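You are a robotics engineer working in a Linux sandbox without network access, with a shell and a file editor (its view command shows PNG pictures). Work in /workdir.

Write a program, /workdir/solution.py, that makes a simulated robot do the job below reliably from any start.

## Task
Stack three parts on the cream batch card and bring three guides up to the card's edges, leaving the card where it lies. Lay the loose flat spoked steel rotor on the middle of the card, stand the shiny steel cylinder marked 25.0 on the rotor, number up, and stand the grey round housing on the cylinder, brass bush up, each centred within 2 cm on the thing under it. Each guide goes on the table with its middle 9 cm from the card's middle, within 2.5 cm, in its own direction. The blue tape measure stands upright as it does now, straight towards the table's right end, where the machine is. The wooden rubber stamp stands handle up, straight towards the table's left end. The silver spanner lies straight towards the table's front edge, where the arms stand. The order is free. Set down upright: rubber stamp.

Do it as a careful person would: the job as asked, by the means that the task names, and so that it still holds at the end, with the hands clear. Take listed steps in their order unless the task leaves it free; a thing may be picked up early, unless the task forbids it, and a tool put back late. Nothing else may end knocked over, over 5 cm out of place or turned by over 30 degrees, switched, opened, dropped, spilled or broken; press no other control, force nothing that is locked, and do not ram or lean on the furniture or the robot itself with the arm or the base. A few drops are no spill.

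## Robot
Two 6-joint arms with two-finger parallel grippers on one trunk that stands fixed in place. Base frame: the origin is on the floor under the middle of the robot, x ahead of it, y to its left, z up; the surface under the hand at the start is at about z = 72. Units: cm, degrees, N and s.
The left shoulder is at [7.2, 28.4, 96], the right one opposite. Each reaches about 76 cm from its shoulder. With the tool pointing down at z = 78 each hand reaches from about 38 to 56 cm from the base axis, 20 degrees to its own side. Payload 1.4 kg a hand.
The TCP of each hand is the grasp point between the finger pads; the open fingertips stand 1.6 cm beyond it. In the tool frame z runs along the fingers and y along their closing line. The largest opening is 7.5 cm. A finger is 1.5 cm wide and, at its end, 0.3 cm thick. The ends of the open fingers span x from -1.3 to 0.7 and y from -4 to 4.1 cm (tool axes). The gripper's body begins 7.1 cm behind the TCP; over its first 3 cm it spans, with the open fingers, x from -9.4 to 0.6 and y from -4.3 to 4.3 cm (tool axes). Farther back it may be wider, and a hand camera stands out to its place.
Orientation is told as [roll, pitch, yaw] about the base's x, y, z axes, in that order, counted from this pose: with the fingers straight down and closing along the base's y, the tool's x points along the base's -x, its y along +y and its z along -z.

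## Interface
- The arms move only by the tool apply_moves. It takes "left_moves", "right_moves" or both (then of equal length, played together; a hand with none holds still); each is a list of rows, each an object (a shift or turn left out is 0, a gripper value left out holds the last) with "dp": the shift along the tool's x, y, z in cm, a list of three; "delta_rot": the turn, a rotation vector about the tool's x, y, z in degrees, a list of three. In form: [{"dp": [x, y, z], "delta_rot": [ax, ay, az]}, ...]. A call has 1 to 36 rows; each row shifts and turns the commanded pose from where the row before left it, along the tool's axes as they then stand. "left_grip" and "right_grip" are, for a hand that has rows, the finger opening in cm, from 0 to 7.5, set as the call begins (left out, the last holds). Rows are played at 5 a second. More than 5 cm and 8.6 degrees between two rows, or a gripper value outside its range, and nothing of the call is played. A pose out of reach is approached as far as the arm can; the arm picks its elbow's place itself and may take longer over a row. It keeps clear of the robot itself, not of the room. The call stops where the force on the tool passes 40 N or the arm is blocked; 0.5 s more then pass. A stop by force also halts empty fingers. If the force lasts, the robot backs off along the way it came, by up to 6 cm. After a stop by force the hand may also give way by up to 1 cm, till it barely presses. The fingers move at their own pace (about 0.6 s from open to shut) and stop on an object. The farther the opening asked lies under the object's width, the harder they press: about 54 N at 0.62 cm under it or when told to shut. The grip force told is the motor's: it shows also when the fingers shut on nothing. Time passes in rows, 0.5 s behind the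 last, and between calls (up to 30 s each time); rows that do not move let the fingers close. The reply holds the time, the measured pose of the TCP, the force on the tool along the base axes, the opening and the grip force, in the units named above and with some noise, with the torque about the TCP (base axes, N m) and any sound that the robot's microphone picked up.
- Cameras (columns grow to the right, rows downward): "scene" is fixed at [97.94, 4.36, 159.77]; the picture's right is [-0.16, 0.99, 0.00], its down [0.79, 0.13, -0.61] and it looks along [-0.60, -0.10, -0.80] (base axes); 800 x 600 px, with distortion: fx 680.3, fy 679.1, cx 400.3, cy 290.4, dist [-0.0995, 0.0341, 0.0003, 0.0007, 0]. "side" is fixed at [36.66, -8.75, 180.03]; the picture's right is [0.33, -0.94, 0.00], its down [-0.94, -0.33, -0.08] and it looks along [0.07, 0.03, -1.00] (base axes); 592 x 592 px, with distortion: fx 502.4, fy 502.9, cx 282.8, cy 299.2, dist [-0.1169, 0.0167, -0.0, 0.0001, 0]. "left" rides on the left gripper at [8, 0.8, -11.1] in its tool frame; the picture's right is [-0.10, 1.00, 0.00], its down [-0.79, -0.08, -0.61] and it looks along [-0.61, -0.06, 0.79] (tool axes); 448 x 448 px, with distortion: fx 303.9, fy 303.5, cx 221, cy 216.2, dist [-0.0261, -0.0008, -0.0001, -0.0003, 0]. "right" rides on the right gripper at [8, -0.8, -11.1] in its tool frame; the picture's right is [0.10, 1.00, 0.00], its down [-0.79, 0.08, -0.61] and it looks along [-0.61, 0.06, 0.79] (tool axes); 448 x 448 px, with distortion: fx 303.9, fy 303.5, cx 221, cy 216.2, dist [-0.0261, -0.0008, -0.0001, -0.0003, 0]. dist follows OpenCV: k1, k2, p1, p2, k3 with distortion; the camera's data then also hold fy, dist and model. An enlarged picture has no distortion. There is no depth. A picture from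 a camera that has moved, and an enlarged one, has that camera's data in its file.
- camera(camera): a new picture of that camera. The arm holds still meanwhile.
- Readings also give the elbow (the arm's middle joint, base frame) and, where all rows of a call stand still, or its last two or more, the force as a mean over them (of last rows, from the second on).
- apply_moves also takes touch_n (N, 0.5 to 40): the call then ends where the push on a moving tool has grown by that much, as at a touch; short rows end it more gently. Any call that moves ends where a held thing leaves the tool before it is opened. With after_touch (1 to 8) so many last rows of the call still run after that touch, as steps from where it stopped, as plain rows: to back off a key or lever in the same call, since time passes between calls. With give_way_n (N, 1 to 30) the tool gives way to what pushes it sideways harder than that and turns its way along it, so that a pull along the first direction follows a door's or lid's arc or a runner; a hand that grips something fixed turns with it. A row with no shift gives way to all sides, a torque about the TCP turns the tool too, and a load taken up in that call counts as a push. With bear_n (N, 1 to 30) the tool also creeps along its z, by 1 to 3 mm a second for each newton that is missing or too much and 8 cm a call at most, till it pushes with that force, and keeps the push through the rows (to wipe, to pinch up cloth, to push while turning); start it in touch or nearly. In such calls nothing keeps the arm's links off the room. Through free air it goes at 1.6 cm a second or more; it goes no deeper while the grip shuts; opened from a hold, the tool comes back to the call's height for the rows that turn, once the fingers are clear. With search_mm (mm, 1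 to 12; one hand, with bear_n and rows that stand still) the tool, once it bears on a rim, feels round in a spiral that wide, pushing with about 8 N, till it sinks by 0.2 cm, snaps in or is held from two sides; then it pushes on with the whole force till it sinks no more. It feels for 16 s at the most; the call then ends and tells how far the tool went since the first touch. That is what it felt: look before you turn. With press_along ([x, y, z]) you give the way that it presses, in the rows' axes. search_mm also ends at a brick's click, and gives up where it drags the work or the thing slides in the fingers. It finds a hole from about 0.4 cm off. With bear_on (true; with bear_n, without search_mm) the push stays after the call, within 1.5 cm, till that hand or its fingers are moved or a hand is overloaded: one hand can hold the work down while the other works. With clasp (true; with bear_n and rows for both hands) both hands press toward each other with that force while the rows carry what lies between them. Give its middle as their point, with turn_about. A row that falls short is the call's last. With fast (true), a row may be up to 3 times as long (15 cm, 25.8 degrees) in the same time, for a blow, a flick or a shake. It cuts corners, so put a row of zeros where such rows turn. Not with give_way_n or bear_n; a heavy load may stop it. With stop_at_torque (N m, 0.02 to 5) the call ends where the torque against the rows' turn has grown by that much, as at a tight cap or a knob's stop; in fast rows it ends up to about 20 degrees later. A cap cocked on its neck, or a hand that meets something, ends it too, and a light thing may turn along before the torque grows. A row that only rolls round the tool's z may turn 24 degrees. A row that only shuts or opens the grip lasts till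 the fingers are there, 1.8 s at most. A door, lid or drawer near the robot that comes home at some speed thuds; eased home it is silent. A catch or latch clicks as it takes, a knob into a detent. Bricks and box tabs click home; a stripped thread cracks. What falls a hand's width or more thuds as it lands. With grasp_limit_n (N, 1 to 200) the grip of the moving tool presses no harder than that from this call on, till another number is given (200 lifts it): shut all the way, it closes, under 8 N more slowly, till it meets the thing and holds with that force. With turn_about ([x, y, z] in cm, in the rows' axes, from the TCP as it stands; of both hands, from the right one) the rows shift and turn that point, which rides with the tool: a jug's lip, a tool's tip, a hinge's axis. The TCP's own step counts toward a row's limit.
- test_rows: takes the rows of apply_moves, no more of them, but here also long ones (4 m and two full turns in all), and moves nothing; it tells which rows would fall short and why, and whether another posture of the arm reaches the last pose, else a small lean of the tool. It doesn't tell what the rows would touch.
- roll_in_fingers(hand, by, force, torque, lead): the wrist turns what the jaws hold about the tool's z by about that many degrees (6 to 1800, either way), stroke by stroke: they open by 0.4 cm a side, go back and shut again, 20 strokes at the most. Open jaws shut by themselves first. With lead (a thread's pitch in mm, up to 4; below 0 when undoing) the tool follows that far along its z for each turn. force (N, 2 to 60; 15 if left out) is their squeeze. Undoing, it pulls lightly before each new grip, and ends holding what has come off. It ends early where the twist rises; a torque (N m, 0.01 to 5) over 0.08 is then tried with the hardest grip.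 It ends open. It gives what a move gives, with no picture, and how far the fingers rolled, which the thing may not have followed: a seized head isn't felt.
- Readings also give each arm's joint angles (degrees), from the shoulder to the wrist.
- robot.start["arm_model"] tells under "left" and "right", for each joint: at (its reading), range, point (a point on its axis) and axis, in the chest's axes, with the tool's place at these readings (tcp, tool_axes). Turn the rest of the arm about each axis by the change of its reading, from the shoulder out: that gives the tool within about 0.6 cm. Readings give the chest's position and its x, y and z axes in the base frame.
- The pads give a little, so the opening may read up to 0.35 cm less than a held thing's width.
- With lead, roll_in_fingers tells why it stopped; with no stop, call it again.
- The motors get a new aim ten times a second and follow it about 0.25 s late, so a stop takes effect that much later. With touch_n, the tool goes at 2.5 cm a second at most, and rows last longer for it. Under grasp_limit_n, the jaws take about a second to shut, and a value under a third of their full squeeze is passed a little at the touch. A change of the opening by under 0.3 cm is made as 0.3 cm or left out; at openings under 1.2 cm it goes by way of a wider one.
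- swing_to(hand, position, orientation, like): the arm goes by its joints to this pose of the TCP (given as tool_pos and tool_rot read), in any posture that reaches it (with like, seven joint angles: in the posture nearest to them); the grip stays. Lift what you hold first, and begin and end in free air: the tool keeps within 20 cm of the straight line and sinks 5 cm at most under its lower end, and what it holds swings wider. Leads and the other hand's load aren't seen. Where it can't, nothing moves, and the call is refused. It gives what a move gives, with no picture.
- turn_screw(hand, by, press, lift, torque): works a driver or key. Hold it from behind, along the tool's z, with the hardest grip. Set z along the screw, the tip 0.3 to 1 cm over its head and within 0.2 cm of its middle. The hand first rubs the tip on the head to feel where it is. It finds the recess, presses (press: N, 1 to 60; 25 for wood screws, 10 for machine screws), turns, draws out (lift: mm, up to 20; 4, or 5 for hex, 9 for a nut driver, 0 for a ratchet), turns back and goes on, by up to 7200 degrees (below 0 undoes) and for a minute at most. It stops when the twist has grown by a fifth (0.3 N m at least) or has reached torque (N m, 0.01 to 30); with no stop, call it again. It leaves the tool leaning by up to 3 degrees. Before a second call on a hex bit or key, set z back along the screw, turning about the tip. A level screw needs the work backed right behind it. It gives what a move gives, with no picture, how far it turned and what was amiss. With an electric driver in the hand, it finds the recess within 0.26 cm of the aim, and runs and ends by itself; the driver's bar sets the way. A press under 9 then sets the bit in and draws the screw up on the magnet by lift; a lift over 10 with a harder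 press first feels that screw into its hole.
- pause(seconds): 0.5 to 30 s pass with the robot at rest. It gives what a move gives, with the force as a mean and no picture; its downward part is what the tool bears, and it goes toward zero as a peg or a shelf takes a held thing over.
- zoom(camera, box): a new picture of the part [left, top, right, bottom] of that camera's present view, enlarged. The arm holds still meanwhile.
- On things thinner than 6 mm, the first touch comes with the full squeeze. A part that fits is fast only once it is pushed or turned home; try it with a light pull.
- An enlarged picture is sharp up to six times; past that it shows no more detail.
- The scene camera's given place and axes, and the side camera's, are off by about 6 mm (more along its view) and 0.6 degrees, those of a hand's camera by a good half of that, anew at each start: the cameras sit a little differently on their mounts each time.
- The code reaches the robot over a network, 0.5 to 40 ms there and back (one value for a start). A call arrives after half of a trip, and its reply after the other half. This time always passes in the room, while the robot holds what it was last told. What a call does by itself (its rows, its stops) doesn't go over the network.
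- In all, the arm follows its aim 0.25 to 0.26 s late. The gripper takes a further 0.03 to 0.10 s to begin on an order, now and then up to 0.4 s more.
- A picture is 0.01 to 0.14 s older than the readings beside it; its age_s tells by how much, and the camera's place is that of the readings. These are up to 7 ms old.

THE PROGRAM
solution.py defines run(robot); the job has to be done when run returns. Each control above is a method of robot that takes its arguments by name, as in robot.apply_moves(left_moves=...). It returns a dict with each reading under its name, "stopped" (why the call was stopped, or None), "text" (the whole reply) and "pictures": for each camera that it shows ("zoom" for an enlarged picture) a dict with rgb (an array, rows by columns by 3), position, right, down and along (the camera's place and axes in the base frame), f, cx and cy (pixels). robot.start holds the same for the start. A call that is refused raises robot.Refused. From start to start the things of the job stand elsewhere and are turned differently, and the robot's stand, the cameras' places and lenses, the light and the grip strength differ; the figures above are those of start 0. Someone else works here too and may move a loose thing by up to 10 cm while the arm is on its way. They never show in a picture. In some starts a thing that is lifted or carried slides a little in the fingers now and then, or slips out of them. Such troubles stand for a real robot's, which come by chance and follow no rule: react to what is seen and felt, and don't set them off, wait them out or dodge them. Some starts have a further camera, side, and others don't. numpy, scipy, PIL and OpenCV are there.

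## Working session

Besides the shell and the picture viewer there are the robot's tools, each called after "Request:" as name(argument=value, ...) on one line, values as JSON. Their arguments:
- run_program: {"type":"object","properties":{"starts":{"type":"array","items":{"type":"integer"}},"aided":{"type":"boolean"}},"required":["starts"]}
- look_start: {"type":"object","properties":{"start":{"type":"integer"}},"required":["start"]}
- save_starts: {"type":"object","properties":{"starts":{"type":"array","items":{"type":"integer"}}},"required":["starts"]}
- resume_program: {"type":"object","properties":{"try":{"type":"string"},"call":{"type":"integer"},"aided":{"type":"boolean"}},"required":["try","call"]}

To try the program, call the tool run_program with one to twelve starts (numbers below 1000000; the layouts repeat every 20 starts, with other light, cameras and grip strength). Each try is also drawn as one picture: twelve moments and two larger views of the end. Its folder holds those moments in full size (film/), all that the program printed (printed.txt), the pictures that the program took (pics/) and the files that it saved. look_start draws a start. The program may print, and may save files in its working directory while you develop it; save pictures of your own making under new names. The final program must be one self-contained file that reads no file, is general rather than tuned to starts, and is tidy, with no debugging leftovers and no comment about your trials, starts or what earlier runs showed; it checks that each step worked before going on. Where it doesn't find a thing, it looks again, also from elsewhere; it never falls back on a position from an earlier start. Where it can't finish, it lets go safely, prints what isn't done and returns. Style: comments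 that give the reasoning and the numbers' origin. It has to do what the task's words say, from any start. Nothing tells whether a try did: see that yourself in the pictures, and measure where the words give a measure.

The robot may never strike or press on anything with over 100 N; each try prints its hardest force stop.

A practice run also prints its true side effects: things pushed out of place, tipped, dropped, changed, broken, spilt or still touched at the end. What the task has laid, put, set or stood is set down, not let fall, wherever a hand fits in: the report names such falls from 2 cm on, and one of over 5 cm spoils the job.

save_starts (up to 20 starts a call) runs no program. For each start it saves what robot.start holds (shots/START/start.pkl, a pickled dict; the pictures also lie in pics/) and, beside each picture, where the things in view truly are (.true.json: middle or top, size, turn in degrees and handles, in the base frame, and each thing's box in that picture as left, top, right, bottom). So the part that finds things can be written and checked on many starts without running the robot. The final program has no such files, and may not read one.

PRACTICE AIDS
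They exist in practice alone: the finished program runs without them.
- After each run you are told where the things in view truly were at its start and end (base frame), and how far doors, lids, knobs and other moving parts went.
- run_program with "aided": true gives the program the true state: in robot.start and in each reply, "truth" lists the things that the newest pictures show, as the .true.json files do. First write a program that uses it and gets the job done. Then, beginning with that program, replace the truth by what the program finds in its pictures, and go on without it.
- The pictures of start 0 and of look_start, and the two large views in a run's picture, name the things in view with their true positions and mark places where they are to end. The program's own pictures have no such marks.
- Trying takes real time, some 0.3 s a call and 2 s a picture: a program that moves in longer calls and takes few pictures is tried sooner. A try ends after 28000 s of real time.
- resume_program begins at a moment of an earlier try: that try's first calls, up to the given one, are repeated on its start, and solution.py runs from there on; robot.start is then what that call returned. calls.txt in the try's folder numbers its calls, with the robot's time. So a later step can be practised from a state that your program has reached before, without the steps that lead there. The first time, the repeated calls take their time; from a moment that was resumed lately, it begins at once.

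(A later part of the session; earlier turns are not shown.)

```bash
cd /workdir; cat src/4_belief.py src/5_plan.py
```

```text
# ---------------------------------------------------------------- what is where

Thing = namedtuple('Thing', 'pose hand under')    # pose: in the base frame, or in the holding hand's


class Belief:
    """A Kalman filter over named blocks of six errors each:

    a fixed camera:   shift and turn from where it is told to be
    (hand, 'mount'):  the same for that hand's camera, in tool axes
    (hand, 'joints'): what the joints' true angles differ by from their readings
    (hand, 'play'):   shift and turn of the tool from backlash and bending; it fades with travel
    a thing:          shift and turn from the pose noted in self.things

    The starting spreads are the ones that the robot's description gives.  Those of the play
    are what is left in the hands' pictures once steady joint errors are fitted."""

    PLAY = np.array([0.2, 0.2, 0.2, 0.35, 0.35, 0.35])

    def __init__(self):
        keys = ['scene', 'side', *itertools.product(HANDS, ('mount', 'joints', 'play')), *SHAPES]
        self.index = {key: np.arange(6) + 6 * i for i, key in enumerate(keys)}
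        self.x, self.P = np.zeros(6 * len(keys)), np.zeros((6 * len(keys),) * 2)
        self.things = {}
        self.carried = set()                # things that have been in a hand
        self.misses = []                    # (thing, place) for each near look that has failed
        self.q, self.opening = {}, {}       # each hand's latest readings
        for camera in ('scene', 'side'):
            self.restart(camera, [0.7] * 3 + [0.6] * 3)
        for hand in HANDS:
            self.restart((hand, 'mount'), [0.3] * 3 + [0.4] * 3)
            self.restart((hand, 'joints'), [1.2, 1.2, 1.5, 2.2, 2.2, 2.2])
            self.restart((hand, 'play'), self.PLAY)

    def restart(self, key, sigma):
        self.fade(key, 0, sigma)

    def fade(self, key, keep, sigma):
        """Keep a share of what is known of a block and fill up with new doubt."""
        i = self.index[key]
        self.x[i] *= keep
        self.P[i] *= keep
        self.P[:, i] *= keep
        self.loosen(key, np.sqrt(1 - keep ** 2) * np.asarray(sigma))

    def loosen(self, key, sigma):
        i = self.index[key]
        self.P[i, i] += np.square(sigma)

    def read(self, reply):
        for hand in HANDS:
            q = inverse(hand, *read_pose(reply, hand))
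            if hand in self.q:
                travel = np.abs(q - self.q[hand]).max()
                self.fade((hand, 'play'), np.exp(-travel / 40), self.PLAY)
            self.q[hand], self.opening[hand] = q, reply[hand + '_opening']

    # ---- poses, for the estimate or for a trial state x

    def error(self, key, x=None):
        return (self.x if x is None else x)[self.index[key]]

    def tool(self, hand, x=None):
        pose = forward(hand, self.q[hand] + self.error((hand, 'joints'), x))
        return shifted(pose, self.error((hand, 'play'), x))

    def readings_for(self, hand, pose):
        """The joint readings at which the tool truly has this pose, or these poses."""
        play = self.error((hand, 'play'))
        return inverse(hand, pose[0] - play[:3], spin(-play[3:]) @ pose[1]) - self.error((hand, 'joints'))

    def camera(self, view, x=None):
        if view.camera not in HANDS:
            return shifted(view.told, self.error(view.camera, x))
        mount = compose(invert(forward(view.camera, self.q[view.camera])), view.told)
        return compose(self.tool(view.camera, x), shifted(mount, self.error((view.camera, 'mount'), x)))

    def pose(self, name, x=None):
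        thing = self.things[name]
        pose = shifted(thing.pose, self.error(name, x))
        return compose(self.tool(thing.hand, x), pose) if thing.hand else pose

    def bodies(self, name):
        pose = self.pose(name)
        return [place(pose, part) for part in SHAPES[name].parts]

    def arm(self, hand):
        return arm_bodies(hand, self.q[hand] + self.error((hand, 'joints')), self.opening[hand])

    # ---- things come, go and change hands

    def stand(self, name, p, yaw, under=None, doubt=3.0):
        """Note a thing as upright on the table, or on the part under it."""
        z = self.pose(under)[0][2] + SHAPES[under].height if under else TABLE
        self.things[name] = Thing((np.r_[p[:2], z], turn(Z, yaw)), None, under)
        height, tilt = (0.1, 2) if under else (0.03, 0.2)
        self.restart(name, [doubt, doubt, height, tilt, tilt, 10 if SHAPES[name].period else 0])

    def hold(self, name, hand):
        """Note a thing as held: the pads centre it and square it to their faces."""
        p, R = compose(invert(self.tool(hand)), self.pose(name))
        if GRIPS[name].lengthwise:
            R = R @ turn(Z, -wrap(np.degrees(np.arctan2(R[1, 0], R[1, 1])), 180))
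        self.things[name] = Thing((p * [1, 0, 1], R), hand, None)
        self.carried.add(name)
        self.restart(name, [0.2, 0.1, 0.2, 1, 1, 1])
        self.fade((hand, 'play'), 0.7, self.PLAY)

    def allow_slip(self, name, cm, degrees):
        """A held thing may have slid along the pads, mostly downward, and turned about the pinch."""
        up = self.things[name].pose[1][:, 2]
        lever = np.radians(np.cross(Y, -up * (GRIPS[name].tip + GRIPS[name].depth)))
        ways = np.array([cm * np.r_[up, 0, 0, 0], 0.3 * cm * np.r_[np.cross(Y, up), 0, 0, 0],
                         degrees * np.r_[lever, Y]])
        self.P[np.ix_(self.index[name], self.index[name])] += ways.T @ ways

    def allow_nudge(self, name, cm):
        """A standing thing may have been shifted, and turned to match."""
        shape = SHAPES[name]
        self.loosen(name, [cm, cm, 0, 0, 0, np.degrees(cm / shape.radius) / 2 if shape.period else 0])

    def doubt(self, name, hand):
        """The spread of a thing's place as a hand would meet it."""
        spread = self.linearise(lambda x: compose(invert(self.tool(hand, x)), self.pose(name, x)),
                                [name, (hand, 'joints'), (hand, 'play')], np.zeros(6))[2]
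        return np.sqrt(np.diag(spread)[:3].max())

    def standing(self):
        return [name for name, thing in self.things.items() if not thing.hand]

    def held(self, hand):
        return next((name for name, thing in self.things.items() if thing.hand == hand), None)

    def on_top_of(self, name):
        return next((other for other, thing in self.things.items() if thing.under == name), None)

    def forget(self, name):
        """Drop a thing, and all that stood on it, from what is known."""
        while name in self.things:
            del self.things[name]
            name = self.on_top_of(name)

    # ---- pictures

    def view(self, camera, picture):
        view = View(camera, picture)
        view.pose = self.camera(view)
        if camera in HANDS:
            to_camera = compose(invert(view.pose), self.tool(camera))
            view.nearby = [place(to_camera, body) for body in gripper(self.opening[camera])]
        return view

    def clear_for(self, view, name, others):
        """Mask of the pixels in which neither an arm nor one of the others can hide a thing."""
        def distance(thing):
            return np.linalg.norm(place(self.pose(thing), SHAPES[thing].middle) - view.pose[0])

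        nearer = [other for other in others if other in self.things and other not in (name, CARD)
                  and (name == CARD or name not in self.things or distance(other) < distance(name))]
        bodies = [body for other in nearer for body in self.bodies(other)]
        return view.clear(bodies + [body for hand in HANDS if hand != view.camera for body in self.arm(hand)])

    def linearise(self, apparent, keys, noise):
        """Slope of an apparent pose over some blocks of the state, and that pose's covariance."""
        guess, H = apparent(self.x), np.zeros((6, len(self.x)))
        for i in {i for key in keys for i in self.index[key]}:
            x = self.x.copy()
            x[i] += 0.01
            H[:, i] = difference(apparent(x), guess) / 0.01
        return guess, H, H @ self.P @ H.T + np.diag(np.square(noise))

    def update(self, guess, H, spread, found):
        """Take in a fit that was made against 'spread', so it already is the posterior."""
        gain = self.P @ H.T @ np.linalg.inv(spread)
        self.x += gain @ difference(found.pose, guess)
        self.P -= gain @ (spread - found.spread) @ gain.T
        self.P = (self.P + self.P.T) / 2

    def see_fingers(self, view):
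        """Learn from its view of the fingers how a hand's camera is mounted."""
        hand, view = view.camera, copy.copy(view)
        view.nearby, view.pose = [], self.camera(view)

        def apparent(x):
            return compose(view.pose, compose(invert(self.camera(view, x)), self.tool(hand, x)))

        guess, H, spread = self.linearise(apparent, [(hand, 'mount')], [0.03] * 3 + [0.1] * 3)
        found = fit(view, Shape(fingers(self.opening[hand])), guess, spread, view.clear())
        if found.good:
            self.update(guess, H, spread, found)
        return found.good

    def see(self, view, name, rough=True):
        """Fit a known thing to a view.  True: seen; False: not there; None: out of sight.
        Without 'rough' the thing is known to lie within a pixel or two of where it is noted."""
        view.pose, shape, pose = self.camera(view), SHAPES[name], self.pose(name)
        depth = view.depth(place(pose, shape.middle))
        if depth < 4:
            return None
        clear = self.clear_for(view, name, self.things)
        in_sight = pick(clear, view.project(place(pose, outline(view, shape, pose, 60)[0]))).mean()
        if in_sight < 0.35:
            return None

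        def apparent(x):
            return compose(view.pose, compose(invert(self.camera(view, x)), self.pose(name, x)))

        holder = self.things[name].hand
        keys = [name] + ([] if view.camera in HANDS else [view.camera])
        keys += itertools.product({holder, view.camera} & set(HANDS), ('mount', 'joints', 'play'))
        # A fit is good to about a thousandth or two of the distance; looks at a glancing angle
        # or in glare are the worst.
        guess, H, spread = self.linearise(apparent, keys, [0.04 + 0.0012 * depth] * 3 + [0.5] * 3)
        # A held thing can only slide and turn in the plane of the pads.
        frame = self.tool(holder)[1].T[[2, 0, 1]] if holder else np.eye(3)
        found = fit(view, shape, guess, spread, clear, frame, rough)
        if found.good:
            self.update(guess, H, spread, found)
            return True
        return False if in_sight > 0.6 else None

    def discover(self, view, name):
        """Search a view for a thing, and note it where it is found."""
        view.pose = self.camera(view)
        # SHAPES lists the most telling things first, and those cannot be mistaken for later ones.
        # Nor can a thing be mistaken that has been in a hand.
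        order = list(SHAPES)
        sure = [other for other in self.things if other != name
                and (order.index(other) < order.index(name) or other in self.carried or name == CARD)]
        base = UNDER.get(name) if name in self.carried and UNDER.get(name) in self.standing() else None
        found = search(view, SHAPES[name], self.clear_for(view, name, set(sure) - {base}))
        if not found:
            return False
        p, under = found.pose[0], None
        if sum(other == name and np.linalg.norm(at - p) < 3 for other, at in self.misses) > 2:
            return False        # something there only looks like it from afar
        # A part that lies in line with the top of the one it belongs on stands on it.
        if base:
            top, ray = self.pose(base)[0] + SHAPES[base].height * Z, p - view.pose[0]
            there = p + ray * (top[2] - p[2]) / ray[2]
            if np.linalg.norm(there - top) < 2.5 and found.marks > 0.5:
                p, under = there, base
        rivals = [other for other in self.standing() if not under and CARD not in (name, other)
                  and np.linalg.norm(self.pose(other)[0] - p) < 2.5]
        if set(rivals) & set(sure):
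            return False
        for other in rivals:
            self.forget(other)
        self.stand(name, p, yaw_of(found.pose[1]), under, doubt=5)
        if not self.see(view, name, rough=False) and name != CARD:
            self.forget(name)
        return name in self.things


# ---------------------------------------------------------------- planning

# width: between the pads; opening: while the fingers pass it; tip: the fingertips' height over
# the thing's foot; depth: from the tips to the middle of the pinch; lengthwise: the fingers
# have to close square to the thing's length; weight: as the arm's sag shows it.
Grip = namedtuple('Grip', 'width opening tip depth lengthwise weight')
GRIPS = {
    ROTOR: Grip(5.4, 7.5, 0, 0.4, False, 1.1),          # its rim is only 0.85 high
    CYLINDER: Grip(4.8, 7.0, 0.35, 1.0, False, 3.3),
    HOUSING: Grip(4.8, 7.0, 0.35, 0.9, False, 0.6),
    TAPE: Grip(3.2, 6.0, 2.4, 1.9, True, 2.5),
    STAMP: Grip(3.1, 5.6, 4.4, 1.8, False, 0.4),        # by the knob, so it hangs upright
    SPANNER: Grip(1.3, 3.6, 0, 0.35, True, 0.7),        # its shaft lies from 0.25 to 0.6 high
}
# Each guide's offset from the card's middle, its yaw along the card's edge, and how far it may
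# be turned from that before a corner would come to lie on the card.
BESIDE = {TAPE: (-9 * Y, 0, 18), STAMP: (9 * Y, 0, 25), SPANNER: (-9 * X, 90, 15)}

# Where a thing is to stand: yaw is None if any will do, under is None on the table or card.
Spot = namedtuple('Spot', 'p yaw slack under')
Plan = namedtuple('Plan', 'cost hand heading tilt')
NO_PLAN = Plan(np.inf, None, 0, 0)
DIRECTIONS = np.vstack([Z] + [ring(np.cos(a), np.sin(a), count=24) for a in np.radians([-30, 0, 20, 40, 60, 75])])
HOVER = 6.0      # the first look is taken from this much farther back along the fingers
LIFT = 2.0       # a load is lifted by this much before it travels
# Parked, the hands are over the beam's ends, out of the cameras' and each other's way.
PARK = {'right': (np.array([24., -35, 98]), aimed(-12, 15)), 'left': (np.array([21., 43, 98]), aimed(40, 15))}


def goal_of(belief, name):
    if name in UNDER:
        return Spot(belief.pose(UNDER[name])[0] + SHAPES[UNDER[name]].height * Z, None, 0, UNDER[name])
    offset, yaw, slack = BESIDE.get(name, (0, None, 0))
    return Spot(belief.pose(CARD)[0] + offset, yaw, slack, None)


def yaw_cost(spot, yaw):
    if spot.yaw is None:
        return np.zeros(np.shape(yaw))
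    off = np.abs(wrap(yaw - spot.yaw, 180))
    return np.where(off <= spot.slack, 2 * (off / spot.slack) ** 2, np.inf)


def grasp_pose(name, foot, R):
    """The tool's pose, or poses, with these axes that grip a thing standing at 'foot'."""
    grip = GRIPS[name]
    # The pinch lies on the blade's middle line, moved towards the corner that a tilt puts lowest.
    pinch = [-0.3 * grip.depth, 0, FINGER[0][0] - grip.depth] - 0.4 * R[..., 2, :1] * X
    p = foot - (R @ pinch[..., None])[..., 0]
    p[..., 2] = foot[2] + grip.tip - (R[..., 2, :] @ FINGERTIP.T).min(-1)
    return p, R


def over(name, pose, farther=0):
    """From a grasp back along the fingers, till their tips are 1.5 cm higher than the thing."""
    p, R = pose
    back = (SHAPES[name].height - GRIPS[name].tip + 1.5) / -R[..., 2, 2:] + farther
    return p - back * R[..., 2], R


def sample(way, step):
    """Poses along straight legs through the given ones.  They lie at most 'step' cm apart, 2.5
    degrees counting as 1 cm, and closer towards both ends, which eases the start and stop."""
    points, turns = np.array([p for p, _ in way]), Rotation.from_matrix([R for _, R in way])
    legs = np.maximum(np.linalg.norm(np.diff(points, axis=0), axis=1),
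                      np.degrees((turns[1:] * turns[:-1].inv()).magnitude()) / 2.5)
    marks = np.r_[0, np.cumsum(legs + 1e-6)]
    count = max(int(marks[-1] / step) + 3, 5)       # under a second the arm would overshoot
    pace = np.cumsum(np.minimum(np.minimum(np.arange(count) + 1, count - np.arange(count)), 3))
    along = np.minimum(pace / pace[-1] * marks[-1], marks[-1])
    return np.stack([np.interp(along, marks, c) for c in points.T], 1), Slerp(marks, turns)(along).as_matrix()


class Room:
    """What one hand has to keep clear of.  Each body is kept as how far it reaches in a fixed
    set of directions; a gap along any of them is a lower bound of the true distance."""

    def __init__(self, belief, hand, without=(), alone=True):
        """'alone': the other hand will have been parked."""
        self.belief, self.hand = belief, hand
        standing = belief.standing()
        places = np.array([belief.pose(name)[0] for name in standing] + [[0, 0, 0]])
        # The bins (16 cm high) and the machine stand beyond all things and beyond the work area.
        back, right = max(places[:, 0].max() + 9, WORK_AREA[1] + 1), min(places[:, 1].min() - 13, -53)
        fixed = [PLATFORM, lattice((back, 200), (-200, 200), (0, TABLE + 17)),
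                 lattice((-200, 200), (-200, right), (0, 300))]
        other = HANDS[1 - HANDS.index(hand)]
        arm = arm_bodies(other, inverse(other, *PARK[other]), 7.5) if alone else belief.arm(other)
        padded = [(body, 0.5) for body in fixed] + [(body, 2) for body in arm]
        padded += [(body, 1.2 if name == BOTTLE else 0) for name in standing
                   if name != CARD and name not in without for body in belief.bodies(name)]
        self.reach = np.array([(body @ DIRECTIONS.T).max(0) + pad for body, pad in padded], np.float32)

    def gap(self, body):
        low = (body @ DIRECTIONS.T).min(-2).astype(np.float32)
        return (low[..., None, :] - self.reach).max(-1).min(-1)

    def check(self, poses, opening, load=()):
        """For each tool pose the joints' margin, and the gap around the arm and its load."""
        margin = joint_margin(self.belief.readings_for(self.hand, poses))
        gap, reached = np.full(margin.shape, -9.0), margin > -5
        poses = poses[0][reached], poses[1][reached]
        bodies = arm_bodies(self.hand, inverse(self.hand, *poses), opening)
        gaps = [self.gap(body) for body in bodies + [place(poses, body) for body in load]]
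        gaps += [body[..., 2].min(-1) - TABLE for body in bodies[4:]]      # only the blades may go low
        gap[reached] = np.min(gaps, 0)
        return margin, gap

    def cost(self, poses, opening):
        """Poses cost more near a joint's limit or an obstacle, and cannot be used at either."""
        margin, gap = self.check(poses, opening)
        cost = 3 * ramp(-margin, -20, 0) ** 2 + 6 * ramp(-gap, -3, -0.5) ** 2
        return np.where((margin > 0) & (gap > 0.5), cost, np.inf)

    def grasp_cost(self, name, poses):
        """The cost of working at a grasp: the empty hand comes and goes along its fingers, the
        loaded one from above."""
        return np.max([self.cost(pose, GRIPS[name].opening)
                       for pose in (poses, over(name, poses), raised(poses, LIFT))], 0)


def parts_under(belief, spot):
    names = [spot.under]
    while names[-1]:
        names.append(belief.things[names[-1]].under)
    return names


def plan_transfer(belief, name, start, yaw, spot, hands=HANDS):
    """The best way to grip a thing at 'start' so that it can also be set down on 'spot'.  The
    tilt is the same at both, which keeps the thing upright; far places need up to 45 degrees."""
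    grip, best = GRIPS[name], NO_PLAN
    tilts, headings = np.arange(-20., 51, 5), np.arange(-120., 121, 7.5)
    banks = np.array([0., -8, 8, -16, 16] if name == SPANNER else [0.])      # a flat thing may land on an edge
    first = wrap(yaw + np.array([0, 180])) if grip.lengthwise else headings
    body = place((spot.p, turn(Z, spot.yaw or 0)), SHAPES[name].corners)
    for hand in hands:
        def costs(room, p, heading, R):
            aside = wrap(heading - yaw_of((p - FOOT[hand])[:, None]))
            return room.grasp_cost(name, grasp_pose(name, p, R)) + (0 if grip.lengthwise else (aside / 60) ** 2)

        room = Room(belief, hand, [name, *parts_under(belief, spot)])
        if room.gap(body) < 0.8:
            break
        heading, tilt, bank = np.meshgrid(headings, tilts, banks, indexing='ij')
        put = (costs(room, spot.p, heading, aimed(heading, tilt, bank)) + (bank / 10) ** 2).min(2)
        if np.isinf(put).all():
            continue
        room = Room(belief, hand, [name, *parts_under(belief, Spot(start, None, 0, belief.things[name].under))])
        heading, tilt = np.meshgrid(first, tilts, indexing='ij')
        R = aimed(heading, tilt)
        take = costs(room, start, heading, R) + 0.3 * room.cost(over(name, grasp_pose(name, start, R), HOVER), 7.5)
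        turned = yaw_cost(spot, yaw + headings - first[:, None])
        total = take + (put + turned[:, :, None]).min(1) + ((tilts - 8) / 25) ** 2
        i, j = np.unravel_index(total.argmin(), total.shape)
        if total[i, j] < best.cost:
            best = Plan(total[i, j], hand, first[i], tilts[j])
    return best


def put_pose(belief, name, spot, yaw, bank):
    """The tool's pose, or poses, that stand the held thing on a spot."""
    R = turn(Z, yaw) @ turn(X, bank)
    p = spot.p - Z * (R[..., 2, :] @ SHAPES[name].corners.T).min(-1)[..., None] * (np.abs(bank) > 0)[..., None]
    tool = invert(shifted(belief.things[name].pose, belief.error(name)))
    return p + R @ tool[0], R @ tool[1]


def plan_put(belief, name, spot):
    """The best yaw and bank to set the held thing down with, as it now lies in the hand."""
    hand = belief.things[name].hand
    room = Room(belief, hand, parts_under(belief, spot))
    yaw, bank = np.meshgrid(np.arange(-180., 180, 3), [0., -8, 8, -16, 16] if name == SPANNER else [0.])
    pose = put_pose(belief, name, spot, yaw, bank)
    aside = wrap(yaw_of(-pose[1]) - yaw_of((spot.p - FOOT[hand])[:, None]))
    swung = wrap(yaw - yaw_of(belief.pose(name)[1]))
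    cost = (room.grasp_cost(name, pose) + (swung / 180 if GRIPS[name].lengthwise else aside / 60) ** 2
            + yaw_cost(spot, yaw) + (bank / 10) ** 2)
    cost[room.gap(place((spot.p, turn(Z, yaw)), SHAPES[name].corners)) < 0.5] = np.inf
    best = np.unravel_index(cost.argmin(), cost.shape)
    return None if np.isinf(cost[best]) else (yaw[best], bank[best])


def on_table(ground, p, beyond):
    """Whether p lies within the hull of the places where things have stood, or little beyond."""
    return cv2.pointPolygonTest(cv2.convexHull(np.float32(ground)[:, :2].copy()), tuple(p[:2]), True) > -beyond


def spare_spots(belief, name, ground, near):
    """Free places on the table to set a thing aside on, those close to 'near' first."""
    room = Room(belief, HANDS[0], [name])
    taken = [belief.pose(CARD)[0] + offset for offset in (0, *(b[0] for b in BESIDE.values()))]
    x0, x1, y0, y1 = WORK_AREA
    spots = []
    for p in sorted(lattice(np.arange(x0, x1, 2.), np.arange(y0, y1, 2.), (TABLE,)),
                    key=lambda p: np.linalg.norm(p - near)):
        if (on_table(ground, p, -1) and all(np.linalg.norm(p - spot.p) > 5 for spot in spots)
                and np.linalg.norm(p - taken, axis=1).min() > SHAPES[name].radius + 4.5
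                and room.gap(p + lathe(*[(SHAPES[name].radius, z) for z in (0, SHAPES[name].height)])) > 2.5):
            spots.append(Spot(p, BESIDE[name][1] if GRIPS[name].lengthwise else None, 60, None))
    return spots


def plan_route(belief, hand, goal, opening, ground):
    """Waypoints to a goal: up, across by way of one point, and down.  A load is kept low and
    over the table, so that it has not far to fall should it slip."""
    room, start, name = Room(belief, hand, alone=False), belief.tool(hand), belief.held(hand)
    load = [place(invert(start), body) for body in belief.bodies(name)] if name else []
    ends = room.check((np.array([start[0], goal[0]]), np.array([start[1], goal[1]])), opening, load)
    across = goal[0] - start[0]
    sideways = unit(np.cross(Z, across))
    # Halving the joints' angles turns the hand the way round that the wrist's limits allow.
    half_turned = forward(hand, (inverse(hand, *start) + inverse(hand, *goal)) / 2)[1]
    options = []
    for rise, aside, level in itertools.product((0, 2, 4, 7, 10, 14, 18), range(-24, 25, 4), (True, False)):
        ups = rise + level * np.maximum([across[2], -across[2]], 0)
        via = start[0] + across / 2 + aside * sideways + ups.mean() * Z
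        if aside == 0 or not name or on_table(ground, via, 3):
            way = [start, raised(start, ups[0]), (via, half_turned), raised(goal, ups[1]), goal]
            length = sum(np.linalg.norm(b[0] - a[0]) for a, b in zip(way, way[1:]))
            options.append((0.05 * length + (0.5 * rise if name else 0) + 0.01 * abs(aside), way))
    best = np.inf, None
    for cost, way in sorted(options, key=lambda option: option[0]):
        if cost > best[0]:
            break
        margin, gap = room.check(sample(way, 2), opening, load)
        if margin.min() > min(0, ends[0].min() - 1) and gap.min() > min(1, ends[1].min() - 0.2):
            best = min(best, (cost + 2 * (ramp(-gap, -3, 0) ** 2).sum(), way), key=lambda option: option[0])
    return best[1]
```

```bash
cd /workdir; cat src/6_job.py
```

```text
# ---------------------------------------------------------------- moving

class Setback(Exception):
    """A step did not go as it should; the job takes stock and tries again."""


class Arm:
    """Moves one hand to true poses.  Each joint is a spring with friction: it sags under a
    load and stays a dead band behind its command.  So the command leads by both."""

    # Measured as the gap between command and reading: N m per radian, and degrees.
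    STIFFNESS = np.array([80, 80, 80, 10, 10, 10])
    BAND = np.array([0.11, 0.2, 0.38, 0.3, 0.3, 0.26])

    def __init__(self, robot, belief, hand):
        self.robot, self.belief, self.hand = robot, belief, hand
        self.command = belief.q[hand]       # the commanded pose, as joint angles
        self.lead = np.zeros(6)             # what it was last meant to lead the joints by

    def give(self, q):
        """For each joint: the lead that bears 1 N at the tool, the dead band, and the way up."""
        rise = forward(self.hand, q + np.eye(6))[0][:, 2] - forward(self.hand, q)[0][2]     # cm a degree
        lever = np.degrees(rise) / 100
        # The shoulder's friction grows with its load, by 1.2 degrees a metre of reach.
        band = self.BAND + 1.2 * np.abs(lever) * (np.arange(6) == 1)
        return np.degrees(lever / self.STIFFNESS), band, np.clip(lever / 0.05, -1, 1)

    def play(self, commands, opening=None):
        """Send these commands, one a row, and a still row so that the hand comes to rest."""
        rows, before = [], self.command
        for command in commands:
            change = difference(forward(self.hand, command), forward(self.hand, before))
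            parts = int(np.linalg.norm(change.reshape(2, 3) / [[4.5], [8]], axis=1).max()) + 1      # a row's limits
            poses = list(zip(*forward(self.hand, np.linspace(before, command, parts + 1))))
            steps = [compose(invert(a), b) for a, b in zip(poses, poses[1:])]
            rows += [{'dp': p.tolist(), 'delta_rot': spin_of(R).tolist()} for p, R in steps]
            before = command
        rows.append({})
        grip = {} if opening is None else {self.hand + '_grip': opening}
        for i in range(0, len(rows), 36):
            reply = self.robot.apply_moves(**{self.hand + '_moves': rows[i:i + 36]}, **grip)
            self.belief.read(reply)
            if reply['stopped']:
                break
        # A stop puts the command where the hand is.
        self.command = self.belief.q[self.hand] if reply['stopped'] else before
        name = self.belief.held(self.hand)
        if name and self.belief.opening[self.hand] < GRIPS[name].width - 0.9:
            self.belief.forget(name)
            raise Setback(f'the {name} has slipped out of the fingers')
        if reply['stopped']:
            raise Setback(f'the {self.hand} arm has {reply["stopped"]}')

    def move(self, way, step=1.0, opening=None):
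        """Go along straight legs through these poses, 'step' cm a row."""
        belief = self.belief
        q, name = belief.q[self.hand], belief.held(self.hand)
        aims = belief.readings_for(self.hand, sample([belief.tool(self.hand), *way], step))
        if joint_margin(aims).min() < min(-6, joint_margin(q) - 1):
            raise Setback(f'the {self.hand} hand cannot reach where it has to go')
        # 'side' is the edge of its band that each joint is at; it changes within 0.1 degrees.
        side, commands = np.clip((aims[2] - q) / 0.1, -1, 1), []
        for before, aim in zip([q, q, *aims], [q, *aims]):
            sag, band, _ = self.give(aim)
            side = np.clip(side + (aim - before) / 0.1, -1, 1)
            self.lead = (GRIPS[name].weight if name else 0) * sag + side * band
            commands.append(aim + self.lead)
        # The slack is taken up first, so that all joints start together.
        self.play([(self.command + commands[0]) / 2, *commands], opening)

    def miss(self, pose):
        """How far the hand is from a pose, 15 degrees counting as 1 cm."""
        return np.linalg.norm(difference(self.belief.tool(self.hand), pose) / [1, 1, 1, 15, 15, 15])

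    def trust_readings(self, pose):
        """A hand that ends well off its aim in free air shows that the command is not where it
        is thought to be, as may be after a stop."""
        if self.miss(pose) > 0.7:
            self.command = self.belief.q[self.hand] + self.lead

    def settle(self, pose, within):
        """Go to a pose nearby, and mend what friction leaves of the way."""
        aim = pose[0]
        for _ in range(3):
            if self.miss(pose) > within:
                self.move([(aim, pose[1])], 0.6)
                aim = aim + 0.5 * (pose[0] - self.belief.tool(self.hand)[0])
                if self.miss(pose) > 1.5:
                    raise Setback(f'something holds the {self.hand} hand back')

    def touch_down(self):
        """Aim ever lower till the hand stays 0.35 cm above the aim, more than friction accounts
        for.  The arm gives 1 cm to 3 to 8 N, so this is far gentler than a stop on force."""
        start = self.belief.tool(self.hand)
        for depth in np.arange(0.6, 3.5, 0.3):
            self.move([raised(start, -depth)], 0.6)
            if self.belief.tool(self.hand)[0][2] > start[0][2] - depth + 0.35:
                return
        raise Setback(f'the {self.hand} hand meets nothing to rest on')

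    def grip(self, opening):
        """Work the fingers with the arm at ease, so that it neither jumps nor drags their tips."""
        q = self.belief.q[self.hand]
        _, band, up = self.give(q)
        self.play(np.linspace(self.command, q + 0.2 * up * band, 5)[1:])
        self.play([self.command] * 3, opening)


# ---------------------------------------------------------------- the job

# Lookouts for the hands' cameras (y, heading, tilt), high enough to clear anything on the table.
LOOKOUTS = {'right': [(-30, 0, 0), (-14, 15, 15), (-32, -10, 25)], 'left': [(22, -5, 25), (10, -20, 0)]}
# Nearer than this to its goal a thing counts as in place: about half of what the task allows,
# and for the cylinder well within the rotor's raised hub, which alone carries it.
IN_PLACE = {ROTOR: 1.0, CYLINDER: 0.6, HOUSING: 0.9, TAPE: 1.3, STAMP: 1.3, SPANNER: 1.3}


class Job:
    def __init__(self, robot):
        self.robot, self.belief = robot, Belief()
        self.belief.read(robot.start)
        self.arms = {hand: Arm(robot, self.belief, hand) for hand in HANDS}
        self.fixed = [camera for camera in ('scene', 'side') if camera in robot.start['pictures']]
        self.mounted = set()      # hands whose camera has been squared with their fingers
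        self.ground = []          # places where things have stood, so there is table
        self.lost = set()         # things that the last search has not found
        self.suspect = set()      # things that a look has missed, or that may have been knocked
        self.tries = 0            # attempts at setting down what is held now

    # ---- looking

    def snap(self, camera):
        return self.belief.view(camera, self.robot.camera(camera=camera)['pictures'][camera])

    def enlarged(self, camera, points):
        """A fixed camera's view of some points, enlarged at least twice; None if out of sight."""
        whole = View(camera, self.robot.start['pictures'][camera])
        uv = whole.project(points)
        low, high = np.clip(uv.min(0), 0, whole.size), np.clip(uv.max(0), 0, whole.size)
        if (high - low).min() < 40:
            return None
        counts = np.ceil((high - low) / (0.45 * whole.size)).astype(int)
        size = (high - low + 30 * (counts - 1)) / counts          # tiles overlap by 30 pixels
        corners = [low + (size - 30) * cell for cell in np.ndindex(*counts)]
        tiles = [self.robot.zoom(camera=camera, box=[int(n) for n in (*c, *(c + size))]) for c in corners]
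        return self.belief.view(camera, stitch([tile['pictures']['zoom'] for tile in tiles]))

    def see_all(self, view, first=None, within=np.inf):
        """Fit the known things to a view, the near ones first; what was seen of each."""
        belief = self.belief
        distance = {name: np.linalg.norm(belief.pose(name)[0] - view.pose[0]) for name in belief.things}
        names = sorted(distance, key=lambda name: (name != first, distance[name]))
        seen = {name: belief.see(view, name) for name in names if distance[name] < within and name != BOTTLE}
        self.suspect |= {name for name in seen if seen[name] is False}
        self.suspect -= {name for name in seen if seen[name]}
        return seen

    def look(self, hand, first=None):
        belief, view = self.belief, self.snap(hand)
        if hand not in self.mounted and not belief.held(hand) and belief.see_fingers(view):
            self.mounted.add(hand)
            view = belief.view(hand, view.picture)
        return self.see_all(view, first, 45)

    def look_from_afar(self, name):
        """Fit a thing to the fixed cameras' pictures, till one of them has seen it."""
        box, verdict = place(self.belief.pose(name), SHAPES[name].box), None
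        for camera in self.fixed:
            view = self.enlarged(camera, np.vstack([box + d for d in lattice((-5, 5), (-5, 5), (0,))]))
            seen = view and self.belief.see(view, name)
            if seen:
                self.suspect.discard(name)
                return True
            verdict = verdict if seen is None else False
        return verdict

    def check_suspects(self):
        """Forget those that are not where they were.  Of a stack only the top shows well."""
        belief = self.belief
        for name in [*reversed(STACK), *GUIDES]:
            if name in self.suspect and name in belief.standing() and not belief.on_top_of(name):
                belief.allow_nudge(name, 0.5)
                if self.look_from_afar(name) is False:
                    belief.forget(name)
        # The card's edges are faint, so it takes a sighting elsewhere to count as moved.
        if CARD in self.suspect and CARD in belief.things and not self.look_from_afar(CARD):
            belief.discover(self.whole_table(self.fixed[0]), CARD)
        self.suspect.clear()

    def check_bystanders(self, at_hand=None):
        """Before a low move: somebody may have put one of the other loose things in the way."""
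        belief, known = self.belief, set(self.belief.things)
        names = [name for name in GRIPS if name in belief.standing() and name != at_hand and not self.in_place(name)]
        if names:
            # A plain picture is too coarse to learn from, so it is fitted on a copy.
            view, trial = self.snap(self.fixed[0]), copy.deepcopy(belief)
            for name in names:
                if name in belief.things and trial.see(view, name) is False and not self.look_from_afar(name):
                    self.suspect.add(name)
                    belief.discover(self.whole_table(self.fixed[0]), name)
        if known - set(belief.things):
            raise Setback('a thing on the table has gone from sight')

    def whole_table(self, camera):
        x0, x1, y0, y1 = WORK_AREA
        return self.enlarged(camera, lattice(np.linspace(x0 - 3, x1 + 5, 5), np.linspace(y0 - 3, y1 + 3, 5),
                                             (TABLE, TABLE + SHAPES[BOTTLE].height)))

    def wide_views(self):
        """Views of the table, at rising cost: as the arms stand, with them parked, and from the
        hands' lookouts.  A hand that holds something stays where it is."""
        free = [hand for hand in HANDS if not self.belief.held(hand)]
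        if not all(self.parked(hand) for hand in free):
            if self.belief.things:
                yield self.whole_table(self.fixed[0])
            self.park(*free)
        for camera in self.fixed:
            yield self.whole_table(camera)
        for hand in free if free == list(HANDS) else ():
            for y, heading, tilt in LOOKOUTS[hand]:
                self.travel(hand, (np.array([32., y, 99]), aimed(heading, tilt)), 7.5)
                yield self.snap(hand)
            self.park(hand)

    def find_missing(self):
        """Search for the things that are not known, till all are found or no view is left."""
        belief = self.belief
        for view in filter(None, self.wide_views()):
            self.see_all(view)          # known things show how this camera is off
            for name in SHAPES:
                if name not in belief.things and belief.discover(view, name):
                    self.ground.append(belief.pose(name)[0])
            if set(SHAPES) - self.lost <= set(belief.things):
                break
        self.lost = set(SHAPES) - set(belief.things)

    # ---- getting about

    def travel(self, hand, goal, opening=None):
        belief, arm = self.belief, self.arms[hand]
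        way = plan_route(belief, hand, goal, max(opening or 0, belief.opening[hand]), self.ground)
        if way is None:
            raise Setback(f'there is no clear way for the {hand} hand')
        arm.move(way[1:], 2 if belief.held(hand) else 3, opening)
        arm.trust_readings(goal)

    def parked(self, hand):
        return self.arms[hand].miss(PARK[hand]) < 4

    def park(self, *hands):
        for hand in hands:
            if not self.parked(hand):
                self.travel(hand, PARK[hand])

    def back_off(self, hand):
        """Bring a load clear of what is under it, or an empty hand above all six things."""
        belief, name = self.belief, self.belief.held(hand)
        p, R = belief.tool(hand)
        rise = TABLE + LIFT - belief.pose(name)[0][2] if name else TABLE + 11.5 - p[2]
        if rise > 0.5:
            room = Room(belief, hand, [thing for thing in SHAPES if thing != BOTTLE])
            ends = p + rise * np.array([Z, R[:, 2] / R[2, 2]])
            margin, gap = room.check((ends, np.array([R, R])), belief.opening[hand])
            self.arms[hand].move([(ends[np.minimum(np.minimum(margin, gap), 2).argmax()], R)])

    # ---- one thing from here to there

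    def sight(self, hand, name, nudge):
        """Make sure that a standing thing is where it is thought to be.  A fixed camera's word
        will do if the hand's errors are known well enough."""
        belief = self.belief
        belief.allow_nudge(name, nudge)
        if self.look(hand, name).get(name) or self.look_from_afar(name) and belief.doubt(name, hand) < 0.45:
            return
        belief.misses.append((name, belief.pose(name)[0]))
        belief.forget(name)
        raise Setback(f'the {name} is not where it was')

    def pick_up(self, name, spot, plan):
        belief, hand, arm, grip = self.belief, plan.hand, self.arms[plan.hand], GRIPS[name]

        def grasp():
            p, R = belief.pose(name)
            square = wrap(yaw_of(R) - plan.heading, 180) if grip.lengthwise else 0
            return grasp_pose(name, p, aimed(plan.heading + square, plan.tilt))

        self.park(*(other for other in HANDS if other != hand))
        self.travel(hand, over(name, grasp(), HOVER), 7.5)
        # The fixed cameras go first: unlike the hand's, they cannot take a thing that somebody
        # has moved for an error of the arm.
        belief.allow_nudge(name, 0.3)
        if self.look_from_afar(name) is False:
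            belief.allow_nudge(name, 2)
        self.sight(hand, name, 0.12 * SHAPES[name].radius)
        self.check_bystanders(name)
        p, R = belief.pose(name)
        plan = plan_transfer(belief, name, p, yaw_of(R), spot or goal_of(belief, name), [hand])
        if plan is NO_PLAN:
            raise Setback(f'seen from near, the {name} cannot be taken this way')
        self.travel(hand, over(name, grasp()), grip.opening)
        self.sight(hand, name, 0.2)
        arm.settle(over(name, grasp()), 0.4)
        arm.settle(raised(grasp(), 0.4), 0.5)
        belief.allow_nudge(name, 0.1)
        self.look(hand, name)
        if grip.tip:
            arm.settle(grasp(), 0.2)
        else:       # a flat thing is taken with the fingertips on the table
            arm.settle(raised(grasp(), 0.15), 0.2)
            arm.touch_down()
        arm.grip(0)
        if abs(belief.opening[hand] - grip.width) > 0.6:
            arm.grip(grip.opening)
            belief.forget(name)
            raise Setback(f'the fingers have missed the {name}')
        belief.hold(name, hand)
        self.tries = 0
        arm.move([raised(belief.tool(hand), LIFT)], 0.6)

    def look_at_load(self, hand, name, slip):
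        """See how far a load has slid.  A picture hardly tells a slide from a tilt, and a tilt
        is rare, so one is allowed for only where the outline does not fit without it."""
        belief = self.belief
        belief.allow_slip(name, slip, 0.5)
        if self.look(hand, name).get(name) is False:
            belief.allow_slip(name, slip, 6)
            self.look(hand, name)
        if belief.doubt(name, hand) > 0.35:
            self.look_from_afar(name)

    def put_down(self, name, spot):
        """Set the held thing down on a spare spot or, with None, in its place."""
        belief, hand = self.belief, self.belief.things[name].hand
        self.tries += 1

        def target():
            return spot or goal_of(belief, name)

        self.look_at_load(hand, name, 0.8)
        self.back_off(hand)
        self.check_bystanders()
        turned = plan_put(belief, name, target())
        if turned is None:
            raise Setback(f'the {name} cannot be set down in its place')
        self.travel(hand, raised(put_pose(belief, name, target(), *turned), LIFT))
        for slip, height, within in ((0.7, 1.3, 0.4), (0.2, 0.6, 0.25), (0.1, 0.2, 0.2)):
            self.look_at_load(hand, name, slip)
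            support = target().under or CARD
            if not spot and support in self.suspect and self.look_from_afar(support) is False and self.tries < 2:
                raise Setback(f'the {support} is not where it was')
            self.arms[hand].settle(raised(put_pose(belief, name, target(), *turned), height), within)
        self.let_go(hand, target().under)
        self.sight(hand, name, 0)

    def let_go(self, hand, under=None):
        """Lower the load till it stands, open the fingers and draw them out."""
        belief, arm, name = self.belief, self.arms[hand], self.belief.held(hand)
        arm.touch_down()
        p, R = belief.pose(name)
        belief.stand(name, p, yaw_of(R), under, doubt=0.6)
        arm.grip(min(GRIPS[name].width + 1.6, 7.5))
        belief.fade((hand, 'play'), 0.7, belief.PLAY)
        arm.move([over(name, belief.tool(hand), 1.5)], 0.7)

    # ---- what to do next

    def in_place(self, name):
        belief, under = self.belief, UNDER.get(name)
        if CARD not in belief.things or name not in belief.standing() or belief.things[name].under != under:
            return False
        offset = np.linalg.norm((belief.pose(name)[0] - goal_of(belief, name).p)[:2])
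        return offset < IN_PLACE[name] and (not under or self.in_place(under))

    def waiting(self):
        """The things whose turn it could be: the stack's next part, and any guide."""
        names = [name for name in STACK if not self.in_place(name)][:1]
        names += [name for name in GUIDES if not self.in_place(name)]
        return [name for name in names if name in self.belief.things and CARD in self.belief.things]

    def next_move(self):
        """The thing to move next, a spare spot for it or None for its place, and the plan."""
        belief, options = self.belief, []
        for name in self.waiting():
            if not belief.on_top_of(name):
                p, R = belief.pose(name)
                plan = plan_transfer(belief, name, p, yaw_of(R), goal_of(belief, name))
                if plan.cost < 8:
                    return name, None, plan
                options.append((plan.cost, name, None, plan))
        # No easy way is left.  A stop on the way allows another tilt or hand, and frees a place.
        for name in self.waiting():
            goal, top = goal_of(belief, name), name
            while belief.on_top_of(top):
                top = belief.on_top_of(top)
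            p, R = belief.pose(top)
            for spot in spare_spots(belief, top, self.ground, (p + goal.p) / 2)[:6]:
                plan = plan_transfer(belief, top, p, yaw_of(R), spot)
                if plan is not NO_PLAN:
                    onward = plan_transfer(belief, top, spot.p, spot.yaw or 0, goal).cost if top == name else 0
                    options.append((5 + plan.cost + min(onward, 50), top, spot, plan))
        cost, *move = min(options, key=lambda option: option[0], default=(np.inf,))
        return move if cost < np.inf else None

    def unload(self, hand):
        """Set down what a setback has left in a hand: in its place, aside, or straight down."""
        belief, name = self.belief, self.belief.held(hand)
        spots = [None] if self.tries < 2 and name in self.waiting() else []
        spots += spare_spots(belief, name, self.ground, belief.pose(name)[0])[:12] if self.tries < 4 else []
        for spot in spots:
            if plan_put(belief, name, spot or goal_of(belief, name)):
                return self.put_down(name, spot)
        self.let_go(hand)
        belief.forget(name)

    def step(self):
        """Do the next thing that is due; False if there is none."""
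        belief = self.belief
        self.check_suspects()
        if set(SHAPES) - self.lost - set(belief.things):
            self.find_missing()
        for hand in HANDS:
            if belief.held(hand):
                self.unload(hand)
                return True
        self.check_bystanders()
        move = self.next_move()
        if move:
            name, spot, plan = move
            self.pick_up(name, spot, plan)
            self.put_down(name, spot)
            return True
        # The end is looked at with the hands away.  What was hidden may show now, and what
        # seems out of reach may have been mistaken, so both are searched for anew.
        if all(self.parked(hand) for hand in HANDS):
            return False
        self.park(*HANDS)
        for name in self.waiting():
            belief.forget(name)
        self.suspect, self.lost = set(belief.things), self.lost & {BOTTLE}
        return True

    def run(self):
        belief, troubled = self.belief, False
        for hand in HANDS:
            if belief.see_fingers(belief.view(hand, self.robot.start['pictures'][hand])):
                self.mounted.add(hand)
        for left in range(40, 0, -1):        # eight steps are needed; the rest is for setbacks
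            try:
                if troubled:
                    troubled, self.suspect = False, set(belief.things)
                    for hand in HANDS:
                        self.back_off(hand)
                if left <= 4:
                    for hand in filter(belief.held, HANDS):
                        self.tries = max(self.tries, 6 - left)
                        self.unload(hand)
                    self.park(*HANDS)
                if left <= 4 or not self.step():
                    break
            except (Setback, self.robot.Refused) as setback:
                print('Setback:', setback)
                troubled = True
        undone = [name for name in STACK + GUIDES if not self.in_place(name)]
        print('Not in place: ' + ', '.join(undone) if undone else 'All six things are in place.')


def run(robot):
    Job(robot).run()
```

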